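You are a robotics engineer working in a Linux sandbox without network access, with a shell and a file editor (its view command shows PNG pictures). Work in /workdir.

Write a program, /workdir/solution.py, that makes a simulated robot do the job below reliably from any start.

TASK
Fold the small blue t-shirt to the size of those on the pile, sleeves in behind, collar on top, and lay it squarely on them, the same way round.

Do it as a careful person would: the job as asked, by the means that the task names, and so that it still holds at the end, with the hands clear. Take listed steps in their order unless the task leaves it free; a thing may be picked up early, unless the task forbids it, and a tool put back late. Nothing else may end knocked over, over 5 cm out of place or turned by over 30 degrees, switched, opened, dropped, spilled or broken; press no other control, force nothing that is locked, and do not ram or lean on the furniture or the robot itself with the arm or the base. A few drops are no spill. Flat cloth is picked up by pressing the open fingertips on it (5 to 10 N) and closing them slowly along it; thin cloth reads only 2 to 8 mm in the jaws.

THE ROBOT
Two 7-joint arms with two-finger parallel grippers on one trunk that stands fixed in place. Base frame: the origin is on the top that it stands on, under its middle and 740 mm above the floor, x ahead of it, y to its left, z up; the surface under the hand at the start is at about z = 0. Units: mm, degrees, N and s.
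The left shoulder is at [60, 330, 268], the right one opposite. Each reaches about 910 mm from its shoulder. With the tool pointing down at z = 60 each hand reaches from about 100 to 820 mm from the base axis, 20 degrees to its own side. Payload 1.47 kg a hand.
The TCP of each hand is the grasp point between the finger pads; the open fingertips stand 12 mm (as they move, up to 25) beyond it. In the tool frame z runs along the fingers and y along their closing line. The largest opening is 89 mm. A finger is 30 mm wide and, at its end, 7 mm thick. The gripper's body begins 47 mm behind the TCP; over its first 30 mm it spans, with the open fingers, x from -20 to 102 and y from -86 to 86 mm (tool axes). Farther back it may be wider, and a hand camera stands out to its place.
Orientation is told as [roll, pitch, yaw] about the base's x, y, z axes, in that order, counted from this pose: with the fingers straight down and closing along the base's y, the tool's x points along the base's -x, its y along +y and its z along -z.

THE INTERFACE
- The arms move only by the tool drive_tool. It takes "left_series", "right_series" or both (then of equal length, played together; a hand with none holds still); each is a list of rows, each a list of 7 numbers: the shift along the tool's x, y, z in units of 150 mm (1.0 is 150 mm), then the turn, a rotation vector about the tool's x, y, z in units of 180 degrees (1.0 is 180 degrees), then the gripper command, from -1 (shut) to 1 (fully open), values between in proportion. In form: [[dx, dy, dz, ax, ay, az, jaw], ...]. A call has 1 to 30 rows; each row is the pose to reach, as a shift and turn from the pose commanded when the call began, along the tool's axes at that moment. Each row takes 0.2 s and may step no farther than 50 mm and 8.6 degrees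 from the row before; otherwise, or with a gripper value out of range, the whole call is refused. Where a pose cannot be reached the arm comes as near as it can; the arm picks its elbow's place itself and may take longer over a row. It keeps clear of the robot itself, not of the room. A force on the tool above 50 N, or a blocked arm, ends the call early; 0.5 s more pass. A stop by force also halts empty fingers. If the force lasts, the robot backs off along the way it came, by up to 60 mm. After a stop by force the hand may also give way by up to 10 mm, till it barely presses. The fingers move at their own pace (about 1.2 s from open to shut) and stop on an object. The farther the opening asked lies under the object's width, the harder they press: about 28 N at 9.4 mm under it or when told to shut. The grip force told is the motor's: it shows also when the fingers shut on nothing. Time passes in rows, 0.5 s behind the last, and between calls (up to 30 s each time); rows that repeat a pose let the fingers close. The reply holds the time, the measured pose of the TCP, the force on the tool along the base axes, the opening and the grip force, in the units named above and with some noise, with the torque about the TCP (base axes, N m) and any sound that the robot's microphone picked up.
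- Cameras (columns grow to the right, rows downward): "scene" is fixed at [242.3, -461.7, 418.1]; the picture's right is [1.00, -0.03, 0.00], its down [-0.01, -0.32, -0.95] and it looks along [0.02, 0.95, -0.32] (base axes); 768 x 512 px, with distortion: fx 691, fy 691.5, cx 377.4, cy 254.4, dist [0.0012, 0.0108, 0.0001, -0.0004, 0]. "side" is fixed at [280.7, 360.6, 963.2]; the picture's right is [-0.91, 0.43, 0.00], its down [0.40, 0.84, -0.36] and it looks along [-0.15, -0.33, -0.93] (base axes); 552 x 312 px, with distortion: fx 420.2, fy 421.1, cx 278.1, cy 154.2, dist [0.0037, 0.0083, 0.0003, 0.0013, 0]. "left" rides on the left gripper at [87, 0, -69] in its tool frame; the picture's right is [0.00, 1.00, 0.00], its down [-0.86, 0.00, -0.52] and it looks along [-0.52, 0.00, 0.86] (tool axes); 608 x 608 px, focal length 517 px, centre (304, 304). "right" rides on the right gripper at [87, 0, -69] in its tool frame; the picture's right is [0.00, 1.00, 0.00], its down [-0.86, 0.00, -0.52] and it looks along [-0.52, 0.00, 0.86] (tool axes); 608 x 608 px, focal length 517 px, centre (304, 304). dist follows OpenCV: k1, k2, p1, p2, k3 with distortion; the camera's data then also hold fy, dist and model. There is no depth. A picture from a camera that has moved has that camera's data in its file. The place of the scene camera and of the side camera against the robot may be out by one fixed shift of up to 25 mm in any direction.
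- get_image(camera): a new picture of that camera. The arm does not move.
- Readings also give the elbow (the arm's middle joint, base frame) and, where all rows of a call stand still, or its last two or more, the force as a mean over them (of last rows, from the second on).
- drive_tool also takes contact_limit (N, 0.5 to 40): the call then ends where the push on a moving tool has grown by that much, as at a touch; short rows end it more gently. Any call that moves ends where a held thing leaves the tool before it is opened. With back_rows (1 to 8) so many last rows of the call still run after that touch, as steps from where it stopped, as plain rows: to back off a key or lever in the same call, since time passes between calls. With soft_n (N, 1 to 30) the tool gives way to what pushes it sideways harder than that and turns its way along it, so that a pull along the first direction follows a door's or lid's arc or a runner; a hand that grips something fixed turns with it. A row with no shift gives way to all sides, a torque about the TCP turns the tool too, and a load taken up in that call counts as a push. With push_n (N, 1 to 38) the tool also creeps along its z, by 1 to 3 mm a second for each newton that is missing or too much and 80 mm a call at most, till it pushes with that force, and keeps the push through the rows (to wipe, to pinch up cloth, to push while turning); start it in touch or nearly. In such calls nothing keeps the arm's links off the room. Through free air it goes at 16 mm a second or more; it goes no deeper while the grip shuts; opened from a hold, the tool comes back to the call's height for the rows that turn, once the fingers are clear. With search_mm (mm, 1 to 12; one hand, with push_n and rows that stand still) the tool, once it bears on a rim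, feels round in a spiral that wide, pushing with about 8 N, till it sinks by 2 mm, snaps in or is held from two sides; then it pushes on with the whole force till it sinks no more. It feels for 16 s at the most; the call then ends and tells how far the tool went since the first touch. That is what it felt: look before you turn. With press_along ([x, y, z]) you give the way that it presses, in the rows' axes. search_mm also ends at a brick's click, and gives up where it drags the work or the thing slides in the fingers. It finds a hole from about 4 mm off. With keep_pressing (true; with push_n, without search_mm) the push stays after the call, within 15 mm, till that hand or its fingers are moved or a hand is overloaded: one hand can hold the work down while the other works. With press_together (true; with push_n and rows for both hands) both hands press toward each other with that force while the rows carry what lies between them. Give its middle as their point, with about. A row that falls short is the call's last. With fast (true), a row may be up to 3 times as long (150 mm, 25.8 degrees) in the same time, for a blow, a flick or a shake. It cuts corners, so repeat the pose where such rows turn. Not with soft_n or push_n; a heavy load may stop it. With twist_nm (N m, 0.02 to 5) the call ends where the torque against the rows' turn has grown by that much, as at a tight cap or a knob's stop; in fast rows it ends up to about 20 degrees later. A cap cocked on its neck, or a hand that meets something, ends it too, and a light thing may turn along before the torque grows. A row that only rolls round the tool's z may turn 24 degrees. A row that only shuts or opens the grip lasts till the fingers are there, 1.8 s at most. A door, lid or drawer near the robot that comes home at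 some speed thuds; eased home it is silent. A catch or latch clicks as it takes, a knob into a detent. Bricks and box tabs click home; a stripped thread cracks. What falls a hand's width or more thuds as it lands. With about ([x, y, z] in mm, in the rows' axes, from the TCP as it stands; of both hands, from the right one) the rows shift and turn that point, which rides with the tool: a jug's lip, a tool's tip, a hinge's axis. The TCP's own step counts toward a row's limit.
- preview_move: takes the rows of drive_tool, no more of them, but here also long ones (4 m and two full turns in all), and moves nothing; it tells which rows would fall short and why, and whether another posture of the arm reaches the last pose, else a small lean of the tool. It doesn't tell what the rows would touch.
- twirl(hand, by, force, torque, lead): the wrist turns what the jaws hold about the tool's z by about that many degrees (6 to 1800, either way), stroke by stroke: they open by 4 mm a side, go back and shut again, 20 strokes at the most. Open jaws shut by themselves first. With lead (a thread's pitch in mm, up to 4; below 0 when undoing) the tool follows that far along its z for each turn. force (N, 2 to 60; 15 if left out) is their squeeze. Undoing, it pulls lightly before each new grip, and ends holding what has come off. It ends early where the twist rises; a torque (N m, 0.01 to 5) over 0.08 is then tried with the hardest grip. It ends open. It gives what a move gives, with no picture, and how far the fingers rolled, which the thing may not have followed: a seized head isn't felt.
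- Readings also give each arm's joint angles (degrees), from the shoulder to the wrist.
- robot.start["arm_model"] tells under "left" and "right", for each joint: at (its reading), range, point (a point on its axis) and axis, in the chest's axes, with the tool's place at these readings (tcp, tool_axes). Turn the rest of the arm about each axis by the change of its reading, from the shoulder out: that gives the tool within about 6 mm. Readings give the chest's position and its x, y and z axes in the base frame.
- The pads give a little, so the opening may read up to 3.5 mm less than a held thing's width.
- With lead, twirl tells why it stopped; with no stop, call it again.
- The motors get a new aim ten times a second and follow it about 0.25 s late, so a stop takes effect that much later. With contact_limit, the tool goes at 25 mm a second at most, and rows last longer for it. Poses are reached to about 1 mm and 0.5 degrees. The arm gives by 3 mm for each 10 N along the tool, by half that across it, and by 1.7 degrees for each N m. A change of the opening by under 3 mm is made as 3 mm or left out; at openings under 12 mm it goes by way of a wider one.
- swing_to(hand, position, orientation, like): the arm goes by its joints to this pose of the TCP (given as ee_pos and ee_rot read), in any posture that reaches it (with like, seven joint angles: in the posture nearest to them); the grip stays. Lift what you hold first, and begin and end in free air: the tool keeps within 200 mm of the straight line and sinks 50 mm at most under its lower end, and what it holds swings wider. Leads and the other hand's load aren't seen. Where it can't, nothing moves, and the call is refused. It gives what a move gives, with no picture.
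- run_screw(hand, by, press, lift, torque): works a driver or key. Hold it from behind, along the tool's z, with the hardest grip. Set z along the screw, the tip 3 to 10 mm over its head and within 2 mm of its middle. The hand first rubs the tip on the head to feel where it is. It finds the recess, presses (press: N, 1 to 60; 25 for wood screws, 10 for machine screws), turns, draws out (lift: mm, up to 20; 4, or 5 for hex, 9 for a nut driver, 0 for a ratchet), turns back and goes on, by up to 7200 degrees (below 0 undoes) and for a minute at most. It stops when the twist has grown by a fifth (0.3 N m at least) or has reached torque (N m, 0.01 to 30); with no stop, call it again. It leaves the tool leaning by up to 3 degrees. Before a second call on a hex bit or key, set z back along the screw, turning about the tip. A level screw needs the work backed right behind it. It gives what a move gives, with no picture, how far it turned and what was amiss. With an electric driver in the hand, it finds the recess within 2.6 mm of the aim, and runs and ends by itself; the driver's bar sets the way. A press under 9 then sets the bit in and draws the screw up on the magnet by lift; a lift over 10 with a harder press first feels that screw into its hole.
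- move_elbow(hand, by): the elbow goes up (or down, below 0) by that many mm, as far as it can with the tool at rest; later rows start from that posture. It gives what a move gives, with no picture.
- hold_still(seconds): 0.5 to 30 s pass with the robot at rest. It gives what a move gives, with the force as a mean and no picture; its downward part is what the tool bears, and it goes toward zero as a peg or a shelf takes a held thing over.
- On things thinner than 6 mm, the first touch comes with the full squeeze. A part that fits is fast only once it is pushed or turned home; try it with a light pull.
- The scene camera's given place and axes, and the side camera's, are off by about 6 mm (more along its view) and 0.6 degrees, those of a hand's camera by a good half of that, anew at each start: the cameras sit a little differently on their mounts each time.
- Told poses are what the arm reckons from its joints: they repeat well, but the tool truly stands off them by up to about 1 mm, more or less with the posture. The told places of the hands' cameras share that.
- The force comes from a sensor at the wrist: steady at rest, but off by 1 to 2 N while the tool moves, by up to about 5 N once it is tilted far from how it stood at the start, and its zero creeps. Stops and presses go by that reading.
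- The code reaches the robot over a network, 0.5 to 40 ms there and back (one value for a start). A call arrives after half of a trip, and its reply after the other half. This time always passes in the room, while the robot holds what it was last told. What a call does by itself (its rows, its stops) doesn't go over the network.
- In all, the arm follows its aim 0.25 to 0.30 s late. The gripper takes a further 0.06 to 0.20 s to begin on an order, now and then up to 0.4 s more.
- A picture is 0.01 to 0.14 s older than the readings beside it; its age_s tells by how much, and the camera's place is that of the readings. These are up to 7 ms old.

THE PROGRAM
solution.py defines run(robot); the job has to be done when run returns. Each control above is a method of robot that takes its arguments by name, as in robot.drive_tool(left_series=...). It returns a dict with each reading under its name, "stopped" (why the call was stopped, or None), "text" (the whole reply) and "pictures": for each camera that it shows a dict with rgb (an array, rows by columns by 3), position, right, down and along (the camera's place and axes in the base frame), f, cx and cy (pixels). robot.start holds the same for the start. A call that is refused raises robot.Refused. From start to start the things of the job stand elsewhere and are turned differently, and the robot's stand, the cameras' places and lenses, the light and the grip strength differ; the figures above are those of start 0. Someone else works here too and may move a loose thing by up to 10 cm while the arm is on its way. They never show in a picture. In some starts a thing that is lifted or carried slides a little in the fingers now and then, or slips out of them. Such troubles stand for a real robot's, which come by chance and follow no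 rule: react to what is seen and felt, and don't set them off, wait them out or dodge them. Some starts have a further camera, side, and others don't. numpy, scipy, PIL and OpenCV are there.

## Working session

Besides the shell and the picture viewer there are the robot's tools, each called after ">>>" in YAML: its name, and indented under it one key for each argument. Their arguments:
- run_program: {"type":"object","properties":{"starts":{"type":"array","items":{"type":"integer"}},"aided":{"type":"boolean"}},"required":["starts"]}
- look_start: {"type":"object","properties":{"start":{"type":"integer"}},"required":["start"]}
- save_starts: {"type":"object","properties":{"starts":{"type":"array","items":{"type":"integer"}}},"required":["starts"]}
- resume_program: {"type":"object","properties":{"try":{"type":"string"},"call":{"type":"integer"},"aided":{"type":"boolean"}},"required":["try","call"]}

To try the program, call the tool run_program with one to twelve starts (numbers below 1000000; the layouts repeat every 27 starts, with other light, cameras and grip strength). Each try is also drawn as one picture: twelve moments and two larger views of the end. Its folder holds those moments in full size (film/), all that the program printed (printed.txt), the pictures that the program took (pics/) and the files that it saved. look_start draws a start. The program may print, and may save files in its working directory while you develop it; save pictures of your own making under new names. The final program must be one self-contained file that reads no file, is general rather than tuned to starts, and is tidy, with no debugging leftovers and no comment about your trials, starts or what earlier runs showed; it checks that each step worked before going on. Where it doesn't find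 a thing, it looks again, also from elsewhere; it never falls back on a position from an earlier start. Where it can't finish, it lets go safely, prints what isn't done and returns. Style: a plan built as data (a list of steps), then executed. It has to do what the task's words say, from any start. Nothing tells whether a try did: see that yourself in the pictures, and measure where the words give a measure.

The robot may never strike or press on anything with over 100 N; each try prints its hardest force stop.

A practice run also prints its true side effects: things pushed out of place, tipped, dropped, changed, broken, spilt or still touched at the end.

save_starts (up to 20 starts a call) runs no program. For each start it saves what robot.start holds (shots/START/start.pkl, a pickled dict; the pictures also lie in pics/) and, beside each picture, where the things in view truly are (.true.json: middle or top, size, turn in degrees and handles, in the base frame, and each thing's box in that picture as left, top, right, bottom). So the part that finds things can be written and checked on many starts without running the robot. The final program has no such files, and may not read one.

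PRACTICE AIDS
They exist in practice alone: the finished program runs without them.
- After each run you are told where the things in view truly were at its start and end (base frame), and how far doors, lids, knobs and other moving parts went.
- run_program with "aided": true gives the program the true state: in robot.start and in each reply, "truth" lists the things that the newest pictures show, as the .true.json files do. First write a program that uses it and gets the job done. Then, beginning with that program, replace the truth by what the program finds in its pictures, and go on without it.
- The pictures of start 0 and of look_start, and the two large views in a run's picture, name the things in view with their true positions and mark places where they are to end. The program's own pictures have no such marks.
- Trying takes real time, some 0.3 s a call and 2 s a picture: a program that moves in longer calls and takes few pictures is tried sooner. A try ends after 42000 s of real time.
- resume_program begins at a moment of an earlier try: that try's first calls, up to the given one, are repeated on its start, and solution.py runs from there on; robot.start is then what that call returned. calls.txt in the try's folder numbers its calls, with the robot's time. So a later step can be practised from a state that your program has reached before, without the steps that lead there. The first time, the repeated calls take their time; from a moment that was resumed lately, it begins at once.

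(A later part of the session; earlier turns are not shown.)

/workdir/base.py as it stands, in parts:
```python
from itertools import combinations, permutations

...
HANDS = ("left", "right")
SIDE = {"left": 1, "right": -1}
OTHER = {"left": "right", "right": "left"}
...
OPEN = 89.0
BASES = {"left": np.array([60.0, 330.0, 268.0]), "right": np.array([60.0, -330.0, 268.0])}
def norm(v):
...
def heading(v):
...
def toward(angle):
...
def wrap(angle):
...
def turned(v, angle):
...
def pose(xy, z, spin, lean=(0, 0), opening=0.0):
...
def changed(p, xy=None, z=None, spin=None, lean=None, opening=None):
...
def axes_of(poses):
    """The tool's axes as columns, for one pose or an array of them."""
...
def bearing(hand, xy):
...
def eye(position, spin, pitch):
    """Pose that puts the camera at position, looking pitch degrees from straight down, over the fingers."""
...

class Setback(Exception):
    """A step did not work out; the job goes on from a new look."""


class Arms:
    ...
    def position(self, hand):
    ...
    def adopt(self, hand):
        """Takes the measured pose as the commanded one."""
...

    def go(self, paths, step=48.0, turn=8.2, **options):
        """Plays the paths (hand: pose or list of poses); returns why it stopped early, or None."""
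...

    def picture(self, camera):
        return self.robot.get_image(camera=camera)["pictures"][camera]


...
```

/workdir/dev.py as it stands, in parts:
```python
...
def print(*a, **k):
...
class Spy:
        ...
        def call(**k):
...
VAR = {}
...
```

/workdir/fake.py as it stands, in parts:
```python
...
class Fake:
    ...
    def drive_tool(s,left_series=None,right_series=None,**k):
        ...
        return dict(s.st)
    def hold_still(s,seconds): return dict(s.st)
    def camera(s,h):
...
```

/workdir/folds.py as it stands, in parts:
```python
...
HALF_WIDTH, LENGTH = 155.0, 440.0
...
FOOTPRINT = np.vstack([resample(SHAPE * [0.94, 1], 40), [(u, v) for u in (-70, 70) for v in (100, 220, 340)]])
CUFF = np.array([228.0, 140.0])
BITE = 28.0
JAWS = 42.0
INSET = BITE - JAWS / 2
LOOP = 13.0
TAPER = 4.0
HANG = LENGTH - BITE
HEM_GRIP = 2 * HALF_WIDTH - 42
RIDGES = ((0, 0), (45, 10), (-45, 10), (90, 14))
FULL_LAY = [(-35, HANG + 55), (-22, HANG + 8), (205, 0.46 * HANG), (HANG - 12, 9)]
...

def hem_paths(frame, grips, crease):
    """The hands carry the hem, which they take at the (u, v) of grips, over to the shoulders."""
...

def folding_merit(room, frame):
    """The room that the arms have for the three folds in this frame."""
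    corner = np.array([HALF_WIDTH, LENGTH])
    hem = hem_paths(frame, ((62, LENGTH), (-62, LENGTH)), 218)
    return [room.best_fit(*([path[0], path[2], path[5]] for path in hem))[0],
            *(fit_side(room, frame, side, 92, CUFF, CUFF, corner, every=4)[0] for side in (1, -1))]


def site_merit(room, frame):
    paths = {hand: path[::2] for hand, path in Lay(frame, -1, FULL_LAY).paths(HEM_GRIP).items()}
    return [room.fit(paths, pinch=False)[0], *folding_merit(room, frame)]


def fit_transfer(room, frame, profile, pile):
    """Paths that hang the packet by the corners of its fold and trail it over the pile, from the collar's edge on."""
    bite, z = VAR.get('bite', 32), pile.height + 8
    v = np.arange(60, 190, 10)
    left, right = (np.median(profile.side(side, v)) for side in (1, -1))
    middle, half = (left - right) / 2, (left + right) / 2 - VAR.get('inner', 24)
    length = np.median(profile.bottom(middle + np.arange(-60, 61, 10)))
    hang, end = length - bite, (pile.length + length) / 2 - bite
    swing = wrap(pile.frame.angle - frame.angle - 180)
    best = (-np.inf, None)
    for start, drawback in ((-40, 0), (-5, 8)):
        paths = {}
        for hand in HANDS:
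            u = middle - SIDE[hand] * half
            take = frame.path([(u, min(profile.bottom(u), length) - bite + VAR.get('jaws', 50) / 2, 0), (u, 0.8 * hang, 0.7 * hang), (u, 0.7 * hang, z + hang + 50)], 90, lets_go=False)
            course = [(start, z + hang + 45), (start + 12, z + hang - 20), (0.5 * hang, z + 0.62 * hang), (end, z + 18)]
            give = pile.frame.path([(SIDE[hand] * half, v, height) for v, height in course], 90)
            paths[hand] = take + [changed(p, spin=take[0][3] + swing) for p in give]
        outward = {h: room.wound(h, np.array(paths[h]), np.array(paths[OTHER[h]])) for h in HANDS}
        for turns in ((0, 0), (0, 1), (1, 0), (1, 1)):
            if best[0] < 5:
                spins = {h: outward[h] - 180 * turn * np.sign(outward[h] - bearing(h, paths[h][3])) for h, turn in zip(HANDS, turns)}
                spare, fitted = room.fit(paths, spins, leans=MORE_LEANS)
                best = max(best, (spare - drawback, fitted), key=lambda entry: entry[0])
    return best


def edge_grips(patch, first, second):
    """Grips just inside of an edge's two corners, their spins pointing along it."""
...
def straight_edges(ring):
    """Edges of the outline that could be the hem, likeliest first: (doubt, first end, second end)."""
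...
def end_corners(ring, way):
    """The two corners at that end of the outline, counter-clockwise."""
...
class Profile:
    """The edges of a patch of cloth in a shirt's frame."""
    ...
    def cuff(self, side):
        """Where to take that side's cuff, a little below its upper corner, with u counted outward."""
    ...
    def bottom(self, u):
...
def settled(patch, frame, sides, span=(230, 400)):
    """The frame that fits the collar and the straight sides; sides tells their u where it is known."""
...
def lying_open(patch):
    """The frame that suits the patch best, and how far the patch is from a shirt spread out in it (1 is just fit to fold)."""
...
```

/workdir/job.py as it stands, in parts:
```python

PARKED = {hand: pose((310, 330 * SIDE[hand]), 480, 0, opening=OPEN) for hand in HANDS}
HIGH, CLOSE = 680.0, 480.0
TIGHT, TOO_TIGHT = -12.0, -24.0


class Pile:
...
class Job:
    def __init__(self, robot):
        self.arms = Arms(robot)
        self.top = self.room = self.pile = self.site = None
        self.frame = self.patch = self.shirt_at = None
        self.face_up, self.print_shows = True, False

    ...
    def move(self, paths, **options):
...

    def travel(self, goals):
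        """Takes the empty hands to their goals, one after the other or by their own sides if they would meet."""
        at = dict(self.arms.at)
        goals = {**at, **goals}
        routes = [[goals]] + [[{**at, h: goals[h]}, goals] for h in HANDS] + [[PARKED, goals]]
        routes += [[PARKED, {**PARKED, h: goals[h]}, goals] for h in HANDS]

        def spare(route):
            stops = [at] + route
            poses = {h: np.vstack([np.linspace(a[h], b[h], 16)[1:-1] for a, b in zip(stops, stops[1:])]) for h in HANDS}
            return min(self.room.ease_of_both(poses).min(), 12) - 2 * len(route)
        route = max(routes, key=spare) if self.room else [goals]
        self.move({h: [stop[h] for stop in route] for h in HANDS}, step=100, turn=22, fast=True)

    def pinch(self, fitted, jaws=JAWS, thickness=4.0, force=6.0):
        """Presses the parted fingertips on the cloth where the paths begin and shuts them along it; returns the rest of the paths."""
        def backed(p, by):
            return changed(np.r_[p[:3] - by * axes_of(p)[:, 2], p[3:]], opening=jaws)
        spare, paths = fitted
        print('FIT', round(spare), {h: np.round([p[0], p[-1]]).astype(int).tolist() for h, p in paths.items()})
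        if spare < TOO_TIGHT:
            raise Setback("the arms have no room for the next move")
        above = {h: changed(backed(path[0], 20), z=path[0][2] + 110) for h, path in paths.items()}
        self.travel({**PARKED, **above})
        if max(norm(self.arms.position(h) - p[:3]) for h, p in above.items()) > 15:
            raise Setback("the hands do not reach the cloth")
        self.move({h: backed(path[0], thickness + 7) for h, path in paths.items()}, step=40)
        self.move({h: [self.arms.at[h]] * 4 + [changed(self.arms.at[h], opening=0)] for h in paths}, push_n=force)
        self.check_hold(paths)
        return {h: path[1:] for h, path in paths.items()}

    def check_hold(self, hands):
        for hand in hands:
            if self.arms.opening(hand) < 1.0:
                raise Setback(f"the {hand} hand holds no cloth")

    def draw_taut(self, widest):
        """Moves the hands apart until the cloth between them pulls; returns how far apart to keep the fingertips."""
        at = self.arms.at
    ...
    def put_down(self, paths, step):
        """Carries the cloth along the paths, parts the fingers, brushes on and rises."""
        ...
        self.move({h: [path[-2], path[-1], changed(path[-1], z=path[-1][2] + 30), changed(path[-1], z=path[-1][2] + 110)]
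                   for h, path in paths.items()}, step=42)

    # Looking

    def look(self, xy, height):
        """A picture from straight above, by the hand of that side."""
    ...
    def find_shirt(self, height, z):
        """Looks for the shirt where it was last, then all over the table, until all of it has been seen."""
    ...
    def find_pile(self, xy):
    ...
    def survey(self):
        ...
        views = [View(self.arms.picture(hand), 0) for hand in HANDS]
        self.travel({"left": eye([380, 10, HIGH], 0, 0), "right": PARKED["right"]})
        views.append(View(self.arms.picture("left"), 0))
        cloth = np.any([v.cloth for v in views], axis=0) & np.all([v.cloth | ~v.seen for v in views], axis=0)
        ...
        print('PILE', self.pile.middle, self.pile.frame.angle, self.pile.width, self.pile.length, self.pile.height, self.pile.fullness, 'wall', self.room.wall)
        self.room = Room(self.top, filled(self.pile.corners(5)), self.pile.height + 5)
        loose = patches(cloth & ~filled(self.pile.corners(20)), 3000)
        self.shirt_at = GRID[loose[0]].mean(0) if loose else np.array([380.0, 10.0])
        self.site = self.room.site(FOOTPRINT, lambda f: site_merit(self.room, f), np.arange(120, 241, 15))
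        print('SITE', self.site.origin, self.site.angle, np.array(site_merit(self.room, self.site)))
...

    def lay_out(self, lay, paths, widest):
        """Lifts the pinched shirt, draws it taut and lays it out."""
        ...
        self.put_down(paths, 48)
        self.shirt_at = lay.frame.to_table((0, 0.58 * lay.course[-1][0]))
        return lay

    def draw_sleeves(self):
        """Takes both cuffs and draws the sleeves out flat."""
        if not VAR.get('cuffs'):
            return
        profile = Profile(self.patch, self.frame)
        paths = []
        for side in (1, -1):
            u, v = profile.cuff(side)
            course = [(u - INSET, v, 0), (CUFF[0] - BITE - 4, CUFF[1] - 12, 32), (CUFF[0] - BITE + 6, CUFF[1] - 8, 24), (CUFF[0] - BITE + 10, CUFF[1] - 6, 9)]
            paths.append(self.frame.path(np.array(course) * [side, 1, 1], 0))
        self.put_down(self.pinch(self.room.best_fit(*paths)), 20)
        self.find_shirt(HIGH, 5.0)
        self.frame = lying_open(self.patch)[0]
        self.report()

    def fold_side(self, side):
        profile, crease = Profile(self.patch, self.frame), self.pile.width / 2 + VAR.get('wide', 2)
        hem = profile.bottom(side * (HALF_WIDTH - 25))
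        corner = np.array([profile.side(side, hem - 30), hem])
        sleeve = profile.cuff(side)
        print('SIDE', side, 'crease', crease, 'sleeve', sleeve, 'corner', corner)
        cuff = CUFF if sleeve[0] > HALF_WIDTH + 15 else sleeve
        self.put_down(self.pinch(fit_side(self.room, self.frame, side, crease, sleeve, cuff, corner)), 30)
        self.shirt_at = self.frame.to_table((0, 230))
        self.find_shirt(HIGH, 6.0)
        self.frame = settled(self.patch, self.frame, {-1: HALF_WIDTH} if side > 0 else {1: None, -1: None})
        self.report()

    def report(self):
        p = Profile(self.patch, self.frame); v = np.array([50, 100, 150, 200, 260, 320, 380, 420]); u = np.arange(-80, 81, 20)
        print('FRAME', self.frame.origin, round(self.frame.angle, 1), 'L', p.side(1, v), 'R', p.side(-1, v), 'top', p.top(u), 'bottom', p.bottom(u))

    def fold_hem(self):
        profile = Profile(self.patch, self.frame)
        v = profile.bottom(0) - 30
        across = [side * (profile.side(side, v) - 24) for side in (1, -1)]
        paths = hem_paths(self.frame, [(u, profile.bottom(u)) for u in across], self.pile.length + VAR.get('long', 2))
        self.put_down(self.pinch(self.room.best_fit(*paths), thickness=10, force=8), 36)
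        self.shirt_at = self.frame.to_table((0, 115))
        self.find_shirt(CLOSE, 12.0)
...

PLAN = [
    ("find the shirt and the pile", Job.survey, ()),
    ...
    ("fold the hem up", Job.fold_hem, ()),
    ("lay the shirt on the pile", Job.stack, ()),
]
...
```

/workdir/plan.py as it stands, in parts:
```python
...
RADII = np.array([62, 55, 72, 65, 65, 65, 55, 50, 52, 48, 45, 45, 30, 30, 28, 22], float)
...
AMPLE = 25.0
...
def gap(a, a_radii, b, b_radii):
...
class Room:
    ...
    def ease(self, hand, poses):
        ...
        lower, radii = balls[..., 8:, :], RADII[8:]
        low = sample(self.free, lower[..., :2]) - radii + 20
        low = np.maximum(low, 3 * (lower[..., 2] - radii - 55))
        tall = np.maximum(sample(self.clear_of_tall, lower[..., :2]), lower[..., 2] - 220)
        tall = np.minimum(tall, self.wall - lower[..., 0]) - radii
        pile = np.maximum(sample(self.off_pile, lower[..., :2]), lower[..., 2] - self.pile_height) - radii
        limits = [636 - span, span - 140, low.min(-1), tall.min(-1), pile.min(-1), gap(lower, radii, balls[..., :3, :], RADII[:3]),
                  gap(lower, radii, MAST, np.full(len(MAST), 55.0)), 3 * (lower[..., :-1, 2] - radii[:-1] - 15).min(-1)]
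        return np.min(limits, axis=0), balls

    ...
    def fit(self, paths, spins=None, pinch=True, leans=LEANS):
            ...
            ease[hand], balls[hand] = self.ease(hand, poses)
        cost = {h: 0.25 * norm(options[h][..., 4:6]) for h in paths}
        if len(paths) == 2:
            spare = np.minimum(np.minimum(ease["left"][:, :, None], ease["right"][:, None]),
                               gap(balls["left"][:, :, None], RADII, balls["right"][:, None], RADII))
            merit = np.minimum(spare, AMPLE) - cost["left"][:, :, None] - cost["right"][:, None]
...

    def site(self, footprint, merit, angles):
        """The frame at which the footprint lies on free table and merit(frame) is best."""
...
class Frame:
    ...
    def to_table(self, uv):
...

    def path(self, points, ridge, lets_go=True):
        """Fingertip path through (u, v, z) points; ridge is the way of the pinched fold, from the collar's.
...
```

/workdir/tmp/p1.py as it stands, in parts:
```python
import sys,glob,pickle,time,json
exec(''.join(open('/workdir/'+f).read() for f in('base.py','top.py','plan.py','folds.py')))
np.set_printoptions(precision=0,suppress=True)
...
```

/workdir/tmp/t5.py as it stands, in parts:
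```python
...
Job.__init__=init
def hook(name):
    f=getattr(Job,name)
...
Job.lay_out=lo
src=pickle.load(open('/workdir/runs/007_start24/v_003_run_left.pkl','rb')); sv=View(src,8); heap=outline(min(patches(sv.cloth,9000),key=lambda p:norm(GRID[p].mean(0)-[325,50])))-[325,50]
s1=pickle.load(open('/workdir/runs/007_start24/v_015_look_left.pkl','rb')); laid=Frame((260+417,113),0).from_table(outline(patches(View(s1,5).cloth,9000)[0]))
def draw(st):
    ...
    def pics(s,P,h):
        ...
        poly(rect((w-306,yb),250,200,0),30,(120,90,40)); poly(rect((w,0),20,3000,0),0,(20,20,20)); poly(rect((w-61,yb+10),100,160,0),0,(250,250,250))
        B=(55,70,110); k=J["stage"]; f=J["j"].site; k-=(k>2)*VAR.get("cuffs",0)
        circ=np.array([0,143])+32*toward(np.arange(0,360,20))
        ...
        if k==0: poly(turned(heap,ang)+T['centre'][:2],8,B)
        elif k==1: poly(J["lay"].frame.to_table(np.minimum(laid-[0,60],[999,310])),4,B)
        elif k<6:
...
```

```bash
cd /workdir && mkdir -p old2 && cp base.py top.py plan.py folds.py job.py old2/ && python3 - <<'E'
b=open('base.py').read()
a=b.index('    def go(self'); c=b.index('    def picture(self')
b=b[:a]+'''    def series(self, rows):
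        """Poses as the rows of one call."""
        series = {}
        for hand, poses in rows.items():
            origin, frame = self.at[hand][:3], axes_of(self.at[hand])
            series[hand + "_series"] = [
                [*map(float, (p[:3] - origin) @ frame / 150),
                 *map(float, Rotation.from_matrix(frame.T @ axes_of(p)).as_rotvec() / np.pi),
                 float(np.clip(2 * p[6] / OPEN - 1, -1, 1))] for p in poses]
        return series

    def can_follow(self, paths):
        """Whether the robot expects to get through the paths."""
        rows = {h: poses[:30] for h, poses in self.rows(paths, 400.0, 80.0).items()}
        try:
            text = self.robot.preview_move(**self.series(rows))["text"]
            if "fall short" in text: print('PREVIEW', text[:200])
            return "fall short" not in text
        except self.robot.Refused as e:
            print('PREVIEW refused', e)
            return True

    def go(self, paths, step=48.0, turn=8.2, **options):
        """Plays the paths (hand: pose or list of poses); returns why it stopped early, or None."""
        rows = self.rows({h: p if isinstance(p, list) else [p] for h, p in paths.items()}, step, turn)
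        for first in range(0, len(next(iter(rows.values()))), 30):
            part = {hand: poses[first:first + 30] for hand, poses in rows.items()}
            self.reply = self.robot.drive_tool(**self.series(part), **options)
            stopped = self.reply["stopped"]
            for hand, poses in part.items():
                self.at[hand] = poses[-1].copy()
                short = f"{hand} hand out of reach" in self.reply["text"]
                if stopped or short or "push_n" in options or norm(self.at[hand][:3] - self.position(hand)) > 8:
                    self.adopt(hand)
            if stopped:
                return stopped
        return None

    def straighten(self, hand):
        """Brings the elbow of a parked arm back into line with its hand."""
        if abs(self.reply[hand + "_elbow"][1] - BASES[hand][1]) > 45 and norm(self.position(hand) - PARKED[hand][:3]) < 20:
            self.reply = self.robot.swing_to(hand=hand, position=PARKED[hand][:3].tolist(), orientation=[0, 0, 180], like=PARKED_JOINTS)
            self.adopt(hand)

'''+b[c:]
b=b.replace('''class Setback(Exception):''','''PARKED = {hand: pose((310, 330 * SIDE[hand]), 480, 0, opening=OPEN) for hand in HANDS}
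PARKED_JOINTS = [0, -34, 0, 105, 0, 110, 0]


class Setback(Exception):''')
open('base.py','w').write(b)

p=open('plan.py').read()
p=p.replace('''        low = sample(self.free, lower[..., :2]) - radii + 20
        low = np.maximum(low, 3 * (lower[..., 2] - radii - 55))
        tall = np.maximum(sample(self.clear_of_tall, lower[..., :2]), lower[..., 2] - 220)
        tall = np.minimum(tall, self.wall - lower[..., 0]) - radii
        pile = np.maximum(sample(self.off_pile, lower[..., :2]), lower[..., 2] - self.pile_height) - radii
        limits = [636 - span, span - 140, low.min(-1), tall.min(-1), pile.min(-1), gap(lower, radii, balls[..., :3, :], RADII[:3]),
                  gap(lower, radii, MAST, np.full(len(MAST), 55.0)), 3 * (lower[..., :-1, 2] - radii[:-1] - 15).min(-1)]
''','''        xy, z = lower[..., :2], lower[..., 2]
        things = [np.maximum(sample(self.free, xy) + 8, z - 55), np.maximum(sample(self.clear_of_tall, xy), z - 220),
                  self.wall - 10 - lower[..., 0], np.maximum(sample(self.off_pile, xy), z - self.pile_height) - 6]
        limits = [636 - span, span - 140, 3 * (np.min(things, axis=0) - radii).min(-1), 3 * (z - radii - 15)[..., :-1].min(-1),
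                  gap(lower, radii, balls[..., :3, :], RADII[:3]), gap(lower, radii, MAST, np.full(len(MAST), 55.0))]
''')
p=p.replace('''        cost = {h: 0.25 * norm(options[h][..., 4:6]) for h in paths}
''','''        cost = {h: 0.25 * norm(options[h][..., 4:6]) for h in paths}
        for hand in paths:
            cost[hand][0] *= 2 if pinch else 1
''')
p=p.replace('''    def site(self, footprint''','''    def single_fit(self, path):
        """Fits a fingertip path to the hand that it suits better."""
        return max((self.fit({hand: path}) for hand in HANDS), key=lambda fitted: fitted[0])

    def site(self, footprint''')
p=p.replace('''    def path(self, points''','''    def turned_about(self, uv, angle):
        pivot = self.to_table(uv)
        return Frame(pivot + turned(self.origin - pivot, angle), self.angle + angle)

    def shifted(self, uv):
        return Frame(self.to_table(uv), self.angle)

    def path(self, points''')
open('plan.py','w').write(p)

f=open('folds.py').read()
a=f.index('RIDGES = '); c=f.index('def hem_paths')
f=f[:a]+'''FOLD_BITE, FOLD_JAWS = 32.0, 50.0


class Lay:
    """Lays the hanging shirt out in a frame: both hands go down and back, so that it trails out flat."""

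    COURSE = ((-35, HANG + 55), (-22, HANG + 8), (205, 0.46 * HANG), (HANG - 12, 9))

    def __init__(self, frame):
        self.frame = frame
        self.left = 1 if abs(wrap(frame.angle)) < 90 else -1

    def paths(self, width):
        return {h: self.frame.path([(self.left * SIDE[h] * width / 2, v, z) for v, z in self.COURSE], 90) for h in HANDS}

    def lift(self, left, right):
        """Lifts two grips, whose spins point into the cloth, to hang over the frame, each turned to face the other."""
        line, width = heading(left - right), norm((left - right)[:2])
        swing = wrap(self.frame.angle + 90 * self.left - 90) - wrap(line - 90)
        middle, above = (left + right)[:2] / 2, self.frame.to_table((0, 170))
        paths = {}
        for hand, grip in zip(HANDS, (left, right)):
            facing = wrap(line + 90 + 90 * SIDE[hand] - grip[3])
            paths[hand] = [pose(middle + t * (above - middle) + SIDE[hand] * width / 2 * toward(line + t * swing), z,
                                grip[3] + t * (swing + facing)) for t, z in ((0, 0), (0.15, 120), (0.6, 290), (1, HANG + 50))]
        return paths

    def fit(self, room, left, right):
        """Fits the lift and the lay together."""
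        lift, lay = self.lift(left, right), self.paths(HEM_GRIP)
        return room.fit({h: lift[h] + [changed(p, spin=lift[h][-1][3]) for p in lay[h]] for h in HANDS})


def cuff_path(frame, side, cuff):
    """Draws a sleeve out flat by its cuff, which lies at (u, v) with u counted outward."""
    bite = np.clip(cuff[0] - HALF_WIDTH - 2, 15, BITE)
    u, v = CUFF - (bite, 0)
    course = [(cuff[0] - bite + JAWS / 2, cuff[1], 0), (u - 4, v - 14, 32), (u + 6, v - 10, 24), (u + 10, v - 8, 9)]
    return frame.path(np.array(course) * [side, 1, 1], 0)


def sleeve_path(frame, side, crease, cuff):
    """Turns a sleeve over onto the back, about the line at crease."""
    reach, v = cuff[0] - BITE - crease, cuff[1]
    course = [(cuff[0] - INSET, v, 0), (crease + reach - 3, v, 0.3 * reach), (crease + 0.38 * reach, v, 0.86 * reach),
              (crease - 0.25 * reach, v, 0.76 * reach), (crease - reach + LOOP, v, 16)]
    return frame.path(np.array(course) * [side, 1, 1], 0)


def corner_path(frame, side, crease, corner):
    """Turns a corner of the hem over onto the back."""
    v = corner[1] - 20
    course = [(corner[0] - INSET, v, 0), (corner[0] - BITE, v, 18), (crease + 12, v, 42), (crease - 18, v, 38),
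              (2 * (crease - TAPER) - (corner[0] - BITE) + LOOP, v, 14)]
    return frame.path(np.array(course) * [side, 1, 1], 0)


'''+f[c:]
a=f.index('def folding_merit'); c=f.index('def edge_grips')
f=f[:a]+'''def folding_merit(room, frame):
    """The room that the arms have for the three folds in this frame."""
    hem = hem_paths(frame, ((62, LENGTH), (-62, LENGTH)), 218)
    merits = [room.best_fit(*([path[0], path[2], path[5]] for path in hem))[0]]
    for side in (1, -1):
        paths = sleeve_path(frame, side, 92, CUFF)[::4], corner_path(frame, side, 92, (HALF_WIDTH, LENGTH))[::4]
        together = room.best_fit(*paths)[0]
        merits.append(together if together > 15 else max(together, min(room.single_fit(path)[0] for path in paths) - 10))
    return merits


def site_merit(room, frame):
    paths = {hand: path[::2] for hand, path in Lay(frame).paths(HEM_GRIP).items()}
    return [room.fit(paths, pinch=False)[0], *folding_merit(room, frame)]


class Packet:
    """The folded shirt on the table, in a frame that runs down its middle."""

    def __init__(self, profile):
        v = np.arange(60, 190, 10)
        left, right = (np.median(profile.side(side, v)) for side in (1, -1))
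        self.frame, self.width = profile.frame.shifted(((left - right) / 2, 0)), left + right
        self.length = np.median(profile.bottom((left - right) / 2 + np.arange(-60, 61, 10)))
        self.grip = self.length - FOLD_BITE + FOLD_JAWS / 2
        self.half = self.width / 2 - 24

    def corners(self, frame):
        return frame.to_table([(u * self.width / 2, v * self.length) for u in (-1, 1) for v in (0, 0.5, 1)])

    def turn(self, room, angle):
        """One hand draws the packet by the middle of its fold, round until its collar points about that way.

        Returns the fitted path and the frame in which it ends."""
        best = (-np.inf, None, None)
        full = (angle - self.frame.angle) % 360
        pivot = (0, self.grip - VAR.get('radius', 140))
        for turn, pull in product((full, full - 25, full - 335, full - 360), (0, 60, 120, 180)):
            drawn = self.frame.shifted((0, pull + 5))
            frames = [self.frame, self.frame.shifted((0, 5)), *(drawn.turned_about(pivot, a) for a in np.linspace(0, turn, 9))]
            frames.append(frames[-1].shifted((0, 30)))
            path = [pose(f.to_table((0, self.grip)), VAR.get('lift', 12) * (i > 0), f.angle + 90) for i, f in enumerate(frames)]
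            path[-1:] = frames[-2].path([(0, self.grip, 12), (0, self.grip + 30, 10)], 90)[1:]
            spare, paths = room.single_fit(path)
            lying = min(sample(room.free, self.corners(f)).min() for f in frames[2:])
            taking = room.best_fit(*(frames[-1].path([(u, self.grip, 0), (u, 150, 150)], 90, lets_go=False) for u in (self.half, -self.half)))
            parts = [spare, min(lying + 15, AMPLE), taking[0]]
            merit = min(parts) + 0.3 * np.mean(parts) - 0.01 * (pull + abs(turn)) - 0.1 * abs(wrap(frames[-1].angle - angle))
            best = max(best, (merit, (spare, paths), frames[-1]), key=lambda entry: entry[0])
        return best[1:]

    def transfer(self, room, pile):
        """Paths that hang the packet by the corners of its fold and trail it over the pile, from the collar's edge on."""
        z, hang = pile.height + 8, self.length - FOLD_BITE
        end = (pile.length + self.length) / 2 - FOLD_BITE
        swing = wrap(pile.frame.angle - self.frame.angle - 180)
        best = (-np.inf, None)
        for start, drawback in ((-40, 0), (-5, 8)):
            paths = {}
            for hand in HANDS:
                course = [(self.grip, 0), (0.8 * hang, 0.7 * hang), (0.7 * hang, z + hang + 50)]
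                take = self.frame.path([(-SIDE[hand] * self.half, v, height) for v, height in course], 90, lets_go=False)
                course = [(start, z + hang + 45), (start + 12, z + hang - 20), (0.5 * hang, z + 0.62 * hang), (end, z + 20)]
                give = pile.frame.path([(SIDE[hand] * self.half, v, height) for v, height in course], 90)
                paths[hand] = take + [changed(p, spin=take[0][3] + swing) for p in give]
            outward = {h: room.wound(h, np.array(paths[h]), np.array(paths[OTHER[h]])) for h in HANDS}
            for turns in product((0, 180), repeat=2):
                if best[0] < 5:
                    spins = {h: outward[h] - turn * np.sign(outward[h] - bearing(h, paths[h][3])) for h, turn in zip(HANDS, turns)}
                    spare, fitted = room.fit(paths, spins, leans=MORE_LEANS)
                    best = max(best, (spare - drawback, fitted), key=lambda entry: entry[0])
        return best


'''+f[c:]
open('folds.py','w').write(f)
b=open('base.py').read().replace("import combinations, permutations","import combinations, permutations, product"); open('base.py','w').write(b)

j=open('job.py').read()
j=j.replace('''PARKED = {hand: pose((310, 330 * SIDE[hand]), 480, 0, opening=OPEN) for hand in HANDS}
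''','')
j=j.replace('''        self.top = self.room = self.pile = self.site = None
        self.frame = self.patch = self.shirt_at = None
''','''        self.top = self.room = self.pile = self.frame = self.patch = self.shirt_at = self.packet = None
        self.lays = {}
''')
a=j.index('    def travel(self'); c=j.index('    def check_hold')
j=j[:a]+'''    def travel(self, goals):
        """Takes the empty hands to their goals, one after the other or by their own sides if they would meet."""
        at = dict(self.arms.at)
        goals = {**at, **goals}
        firsts = [{**at, h: goals[h]} for h in HANDS]
        routes = [[goals], *([first, goals] for first in firsts), [PARKED, goals]]
        routes += [[{**at, h: PARKED[h]}, PARKED, goals] for h in HANDS] + [[PARKED, {**PARKED, h: goals[h]}, goals] for h in HANDS]

        def spare(route):
            stops = [at] + route
            poses = {h: np.vstack([np.linspace(a[h], b[h], 16)[1:-1] for a, b in zip(stops, stops[1:])]) for h in HANDS}
            return min(self.room.ease_of_both(poses).min(), 12) - 2 * len(route)
        routes = [{h: [stop[h] for stop in route] for h in HANDS} for route in sorted(routes, key=spare, reverse=True)]
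        self.move(next((route for route in routes[:5] if self.arms.can_follow(route)), routes[0]), step=100, turn=22, fast=True)
        if max(norm(self.arms.position(h) - goals[h][:3]) for h in HANDS) > 15:
            raise Setback("the hands do not get where they should")

    def park(self):
        self.travel(PARKED)
        for hand in HANDS:
            self.arms.straighten(hand)

    def pinch(self, fitted, jaws=JAWS, thickness=4.0, force=6.0):
        """Presses the parted fingertips on the cloth where the paths begin and shuts them along it; returns the rest of the paths."""
        def backed(p, by):
            return changed(np.r_[p[:3] - by * axes_of(p)[:, 2], p[3:]], opening=jaws)
        spare, paths = fitted
        print('FIT', round(spare), {h: np.round([p[0], p[-1]]).astype(int).tolist() for h, p in paths.items()})
        if spare < TOO_TIGHT:
            raise Setback("the arms have no room for the next move")
        self.travel({**PARKED, **{h: changed(backed(path[0], 20), z=path[0][2] + 110) for h, path in paths.items()}})
        self.arms.can_follow({h: [changed(p, opening=0) for p in path] for h, path in paths.items()})
        self.move({h: backed(path[0], thickness + 7) for h, path in paths.items()}, step=40)
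        self.move({h: [self.arms.at[h]] * 4 + [changed(self.arms.at[h], opening=0)] for h in paths}, push_n=force)
        self.check_hold(paths)
        return {h: path[1:] for h, path in paths.items()}

'''+j[c:]
j=j.replace('''                   for h, path in paths.items()}, step=42)
''','''                   for h, path in paths.items()}, step=42)
        self.park()
''')
j=j.replace('''        self.travel({"left": eye([380, 10, HIGH], 0, 0), "right": PARKED["right"]})
''','''        self.move({"left": eye([380, 10, HIGH], 0, 0), "right": PARKED["right"]}, step=100, fast=True)
''')
j=j.replace("self.room = Room(self.top, filled(self.pile.corners(5)), self.pile.height + 5)","self.room = Room(self.top, filled(self.pile.corners(7)), self.pile.height + 12)")
a=j.index('        self.site = self.room.site'); c=j.index('    def lay_out(self')
j=j[:a]+'''
    def lay(self, angle):
        """The lay at the best place for folding with the collar pointing about that way."""
        if angle not in self.lays:
            self.lays[angle] = Lay(self.room.site(FOOTPRINT, lambda f: site_merit(self.room, f), angle + np.arange(-60, 61, 15)))
            site = self.lays[angle].frame; print('SITE', site.origin, site.angle, np.array(site_merit(self.room, site)))
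        return self.lays[angle]

    def spread(self):
        """Lifts the shirt by two ends and lays it out, until it lies flat and face down where it can be folded."""
        laid = by_hem = None
        for lays in range(VAR.get('lays', 4) + 1):
            self.find_shirt(CLOSE if self.patch is None else HIGH, 5.0)
            self.frame, misfit = lying_open(self.patch)
            if self.print_shows or misfit < 2:
                self.face_up = self.print_shows
            profile = Profile(self.patch, self.frame)
            sleeves = min(profile.side(side, np.arange(50, 216, 2.0)).max() for side in (1, -1)) - HALF_WIDTH
            print('STATE', self.patch.sum() * 4, 'up' if self.face_up else 'down', self.print_shows, self.frame.origin, round(self.frame.angle), 'misfit', round(misfit, 2), 'sleeves', sleeves)
            if misfit < 1 and not self.face_up and (sleeves > 14 or lays > 2) and min(folding_merit(self.room, self.frame)) > TIGHT:
                return
            if lays == VAR.get('lays', 4):
                break
            ring = outline(self.patch)
            hems = [(a, b) for _, a, b in straight_edges(ring) if not laid or laid.frame.from_table((a + b) / 2)[1] < HANG - 90]
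            if misfit < 2 and not (by_hem and lays % 2):
                edge, by_hem = end_corners(ring, self.frame.axes[1]), True
            elif hems and not by_hem:
                edge, by_hem = hems[0], True
            elif laid and lays % 5:
                edge, by_hem = end_corners(ring, -laid.frame.axes[1]), not by_hem
            else:
                edge, by_hem = None, False
            laid = edge and self.lay_out_by_edge(edge, by_hem)
            if not laid:
                laid, by_hem = self.lay_out_by_tips(ring), False
        raise Setback("the shirt does not lie flat")

    def lay_out_by_tips(self, ring):
        """Takes two tips that lie well apart."""
        def merit(pair):
            return -abs(norm(pair[0][0] - pair[1][0]) - 320) - 0.3 * (pair[0][2] + pair[1][2])
        for pair in sorted(combinations(tips(ring, widest=160), 2), key=merit, reverse=True):
            grips = sorted((pose(place + 20 * inward, 0, heading(inward)) for place, inward, _ in pair), key=lambda p: -p[1])
            fitted = self.lay(0).fit(self.room, *grips)
            print('TIPS', pair[0][0], pair[1][0], fitted[0])
            if fitted[0] > TIGHT:
                self.face_up = True
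                return self.lay_out(self.lay(0), self.pinch(fitted, jaws=50, thickness=8), 400)
        raise Setback("no two ends of the shirt are within reach")

    def lay_out_by_edge(self, edge, is_hem):
        """Takes the hem or the shoulders by their corners; laid by its hem, the shirt comes to lie face down."""
        grips = edge_grips(self.patch, *edge)
        wearers = grips[::-1] if self.face_up == is_hem else grips
        for angle, (left, right) in ((0, wearers), (180, wearers[::-1])):
            fitted = self.lay(angle).fit(self.room, left, right)
            print('HEM', is_hem, angle, *edge, fitted[0])
            if fitted[0] > TOO_TIGHT + 4:
                self.face_up = not is_hem
                return self.lay_out(self.lay(angle), self.pinch(fitted), 2 * HALF_WIDTH + (10 if is_hem else 60))
        return None

'''+j[c:]
j=j.replace("lay.frame.to_table((0, 0.58 * lay.course[-1][0]))","lay.frame.to_table((0, 235))")
a=j.index('    def draw_sleeves'); c=j.index('    def report')
j=j[:a]+'''    def draw_sleeves(self):
        """Takes both cuffs and draws the sleeves out flat."""
        for _ in range(2):
            profile = Profile(self.patch, self.frame)
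            cuffs = {side: profile.cuff(side) for side in (1, -1)}
            print('CUFFS', cuffs)
            if min(cuff[0] for cuff in cuffs.values()) > CUFF[0] - 14:
                return
            self.put_down(self.pinch(self.room.best_fit(*(cuff_path(self.frame, side, cuffs[side]) for side in cuffs))), 20)
            self.find_shirt(HIGH, 5.0)
            self.frame = lying_open(self.patch)[0]
            self.report()

    def fold_side(self, side):
        """Turns the sleeve and the hem's corner over together, or one after the other where the arms are in each other's way."""
        def paths():
            profile = Profile(self.patch, self.frame)
            hem = profile.bottom(side * (HALF_WIDTH - 25))
            print('SIDE', side, 'crease', crease, 'cuff', profile.cuff(side), 'corner', profile.side(side, hem - 30), hem)
            return (sleeve_path(self.frame, side, crease, profile.cuff(side)),
                    corner_path(self.frame, side, crease, (profile.side(side, hem - 30), hem)))
        crease = self.pile.width / 2 + 2
        self.shirt_at = self.frame.to_table((0, 230))
        planned = paths()
        together = self.room.best_fit(*planned)
        if together[0] > 5 and not VAR.get('single'):
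            self.put_down(self.pinch(together), 30)
        else:
            for path in planned[::VAR.get('order', 1)]:
                self.put_down(self.pinch(self.room.single_fit(path)), 30)
                self.find_shirt(HIGH, 6.0)
        self.find_shirt(HIGH, 6.0)
        self.frame = settled(self.patch, self.frame, {-1: HALF_WIDTH} if side > 0 else {1: None, -1: None})
        self.report()

'''+j[c:]
a=j.index("        self.shirt_at = self.frame.to_table((0, 115))"); c=j.index('PLAN = [')
j=j[:a]+'''        self.find_packet(self.frame)

    def find_packet(self, expected):
        self.shirt_at = expected.to_table((0, 112))
        self.find_shirt(CLOSE, 12.0)
        middle, _, angle = cv2.minAreaRect(outline(self.patch).astype(np.float32))
        frame = Frame(middle, expected.angle + wrap(4 * (angle - expected.angle)) / 4).shifted((0, -110))
        self.frame = settled(self.patch, frame, {1: None, -1: None}, (60, 190))
        self.packet = Packet(Profile(self.patch, self.frame))
        self.report()

    def turn_round(self):
        """Turns the packet on the table so that, laid over, it has its collar where those on the pile have theirs."""
        angle = self.pile.frame.angle + 180
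        if abs(wrap(self.packet.frame.angle - angle)) < 50:
            return
        if VAR.get('press'):
            turn, f = wrap(angle - self.packet.frame.angle), self.packet.frame
            spare, paths = self.room.single_fit([pose(f.to_table((0, 125)), 0, f.angle + 90 + a) for a in (0, turn / 2, turn)])
            (hand, path), = paths.items()
            path = [changed(pose(f.to_table((0, 125)), 55, p[3]), opening=OPEN) for p in path]
            self.travel({**PARKED, hand: changed(path[0], z=160)})
            self.move({hand: path[0]})
            self.move({hand: [path[0]] * 4}, push_n=VAR['press'])
            self.move({hand: changed(self.arms.at[hand], spin=path[-1][3])}, push_n=VAR['press'])
            self.move({hand: changed(self.arms.at[hand], z=160)})
            return self.find_packet(f.turned_about((0, 125), turn))
        fitted, expected = self.packet.turn(self.room, angle)
        print('TURN', expected.origin, expected.angle)
        self.put_down(self.pinch(fitted, jaws=FOLD_JAWS, thickness=14, force=8), 36)
        self.find_packet(expected)

    def stack(self):
        """Both hands lift the packet by the corners of its fold and lay it over onto the pile."""
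        self.pile = pile = self.find_pile(self.pile.middle) or self.pile
        self.room = Room(self.top, filled(pile.corners(7)), pile.height + 12)
        paths = self.pinch(self.packet.transfer(self.room, pile), jaws=FOLD_JAWS, thickness=14, force=8)
        self.move({h: path[:3] for h, path in paths.items()}, step=36)
        self.check_hold(HANDS)
        self.arms.picture('scene')
        self.put_down({h: path[3:] for h, path in paths.items()}, 30)
        self.look(pile.middle, CLOSE)
        self.arms.picture('scene')


'''+j[c:]
j=j.replace('''    ("lay the shirt on the pile"''','''    ("turn the folded shirt round", Job.turn_round, ()),
    ("lay the shirt on the pile"''')
open('job.py','w').write(j)

k=open('fake.py').read()
k=k.replace("    def hold_still(s","    def preview_move(s,**k): return {'text':'ok'}\n    def swing_to(s,**k): return dict(s.st)\n    def hold_still(s")
open('fake.py','w').write(k)
t=open('tmp/t5.py').read()
a=t.index("def hook(name)"); c=t.index("src=pickle")
t=t[:a]+'''def hook(name,stage):
    f=getattr(Job,name)
    def g(self,*a,**k):
        J['next']=stage(self,*a); return f(self,*a,**k)
    setattr(Job,name,g)
def note(self,lay,*a): J['lay']=lay; return min(J['stage']+1,2)
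hook('lay_out',note); hook('fold_side',lambda s,side:3 if side>0 else 4); hook('fold_hem',lambda s:5); hook('stack',lambda s:7)
_pd=Job.put_down
def pd(self,*a): _pd(self,*a); J['stage']=J['next']
Job.put_down=pd
_fp=Job.find_packet
def fp(self,e): J['packet']=e; _fp(self,e)
Job.find_packet=fp
'''+t[c:]
t=t.replace('''f=J["j"].site; k-=(k>2)*VAR.get("cuffs",0)''','''f=J["lay"].frame if k else None; f=J['packet'] if k==5 else f''')
t=t.replace('''poly(J["lay"].frame.to_table(np.minimum(laid-[0,60],[999,310])),4,B)''','''poly(f.to_table(laid),4,B)''')
open('tmp/t5.py','w').write(t)
E
cat > var.py <<'E'

VARIANTS = {24: {'radius': 170}, 12: {'radius': 100}, 18: {'press': 3}, 21: {'single': 1}, 22: {'single': 1, 'order': -1, 'radius': 100}, 3: {'press': 6, 'single': 1},
            10: {}, 9: {}, 15: {'radius': 100}, 0: {'order': -1}, 11: {}, 5: {}}
E
./mk.sh base.py top.py plan.py folds.py job.py var.py; (python3 tmp/t5.py 24 12 18 21 22 3 13 > tmp/o1.txt 2>&1 & python3 tmp/t5.py 10 9 15 0 11 5 > tmp/o2.txt 2>&1; wait); cat tmp/o1.txt tmp/o2.txt | cut -c1-250
```

```text
24 cpu 8 sim 127 T:14.5 F:14 L:14.5 H:14.5 F:14 L:14.5 F:25 F:25 F:25 F:4 F:25 F:20 ['SITE [ 400.  -112.8] -72.93990182116832 [14.5 15.  25.  15. ]']
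12 cpu 7 sim 114 T:11.17 F:11 L:14.5 H:14.5 F:14 L:14.5 F:25 F:19 F:22 F:25 F:17 ['SITE [ 438.8 -180.1] -74.06125308514997 [14.5 17.5 25.  18.8]']
Traceback (most recent call last):
  File "<string>", line 1232, in run
  File "<string>", line 1184, in run
  File "<string>", line 1159, in stack
  File "<string>", line 880, in pinch
Setback: the arms have no room for the next move

18 cpu 7 sim 93 T:15.0 F:15 L:15.0 H:15.0 F:15 L:15.0 F:22 F:21 F:19 F:-48 C:Traceback ['SITE [570.5  75.7] 7.124737460470737 [15.  25.  21.8 21.8]']
21 cpu 9 sim 140 T:12.44 F:12 L:13.29 H:14.44 F:14 L:10.22 F:25 F:18 F:25 F:25 F:7 F:25 F:17 ['SITE [ 516.5 -160.8] -53.89053729530255 [14.4 16.2 16.2 18.8]']
22 cpu 8 sim 139 T:14.5 F:14 L:14.5 H:14.5 F:14 L:14.5 F:25 F:25 F:25 F:25 F:22 F:25 F:18 ['SITE [ 547.7 -127.7] -45.0 [14.5 13.8 15.  25. ]']
3 cpu 6 sim 132 T:14.5 F:14 L:14.5 H:14.5 F:14 L:14.5 F:25 F:25 F:25 F:25 F:22 F:14 ['SITE [ 454.  -145.2] -69.14359113506475 [14.5 16.6 25.  15.9]']
13 cpu 6 sim 122 T:9.454 F:9 L:7.397 H:9.454 F:9 L:0.835 F:10 F:18 F:14 F:20 F:10 ['SITE [473.4 299.1] 31.493883172809674 [ 9.7 10.1 11.1 20.4]']
Traceback (most recent call last):
  File "<string>", line 1232, in run
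  File "<string>", line 1184, in run
  File "<string>", line 1159, in stack
  File "<string>", line 880, in pinch
Setback: the arms have no room for the next move

10 cpu 8 sim 96 T:14.5 F:14 L:14.5 H:14.5 F:14 L:14.5 F:16 F:22 F:25 F:25 F:-42 C:Traceback ['SITE [446.4 143.2] 68.9252654950067 [14.5 17.2 16.2 16.5]']
9 cpu 8 sim 125 T:14.5 F:14 L:14.5 H:14.5 F:14 L:14.5 F:18 F:18 F:16 F:22 F:9 ['SITE [478.5 281.4] 32.0254310122762 [14.5 10.2 17.  17.5]']
Traceback (most recent call last):
  File "<string>", line 1232, in run
  File "<string>", line 1184, in run
  File "<string>", line 1159, in stack
  File "<string>", line 880, in pinch
Setback: the arms have no room for the next move

15 cpu 17 sim 114 T:3.021 F:3 L:-0.21 H:3.021 F:3 L:-0.42 F:13 F:19 F:8 F:-5 F:-3 F:-55 C:Traceback ['SITE [489.1 163.3] 16.90749046296837 [ 3.  -7.2 18.2 -4.3]']
Traceback (most recent call last):
  File "<string>", line 1232, in run
  File "<string>", line 1184, in run
  File "<string>", line 1122, in fold_hem
  File "<string>", line 880, in pinch
Setback: the arms have no room for the next move

0 cpu 13 sim 77 T:5.514 F:6 L:4.998 H:5.514 F:6 L:3.206 F:25 F:25 F:14 F:-40 C:Traceback ['SITE [594.4 209.9] 3.5948415941984857 [ 5.5 -3.7 15.   9.2]']
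Traceback (most recent call last):
  File "<string>", line 1232, in run
  File "<string>", line 1184, in run
  File "<string>", line 1159, in stack
  File "<string>", line 880, in pinch
Setback: the arms have no room for the next move

11 cpu 12 sim 127 T:7.75 F:8 L:7.75 H:7.75 F:8 L:7.75 F:20 F:25 F:2 F:14 F:0 F:23 F:-169 C:Traceback ['SITE [601.2 132.4] -50.126648681496896 [ 7.8 -1.6 13.8 -2. ]']
Traceback (most recent call last):
  File "<string>", line 1232, in run
  File "<string>", line 1184, in run
  File "<string>", line 1159, in stack
  File "<string>", line 880, in pinch
Setback: the arms have no room for the next move

5 cpu 9 sim 114 T:4.0 F:4 L:4.0 H:4.0 F:4 L:4.0 F:15 F:25 F:22 F:21 F:-4 F:-48 C:Traceback ['SITE [ 648.1 -184. ] 23.942860819497366 [ 4.  12.5 18.5 15. ]']
```

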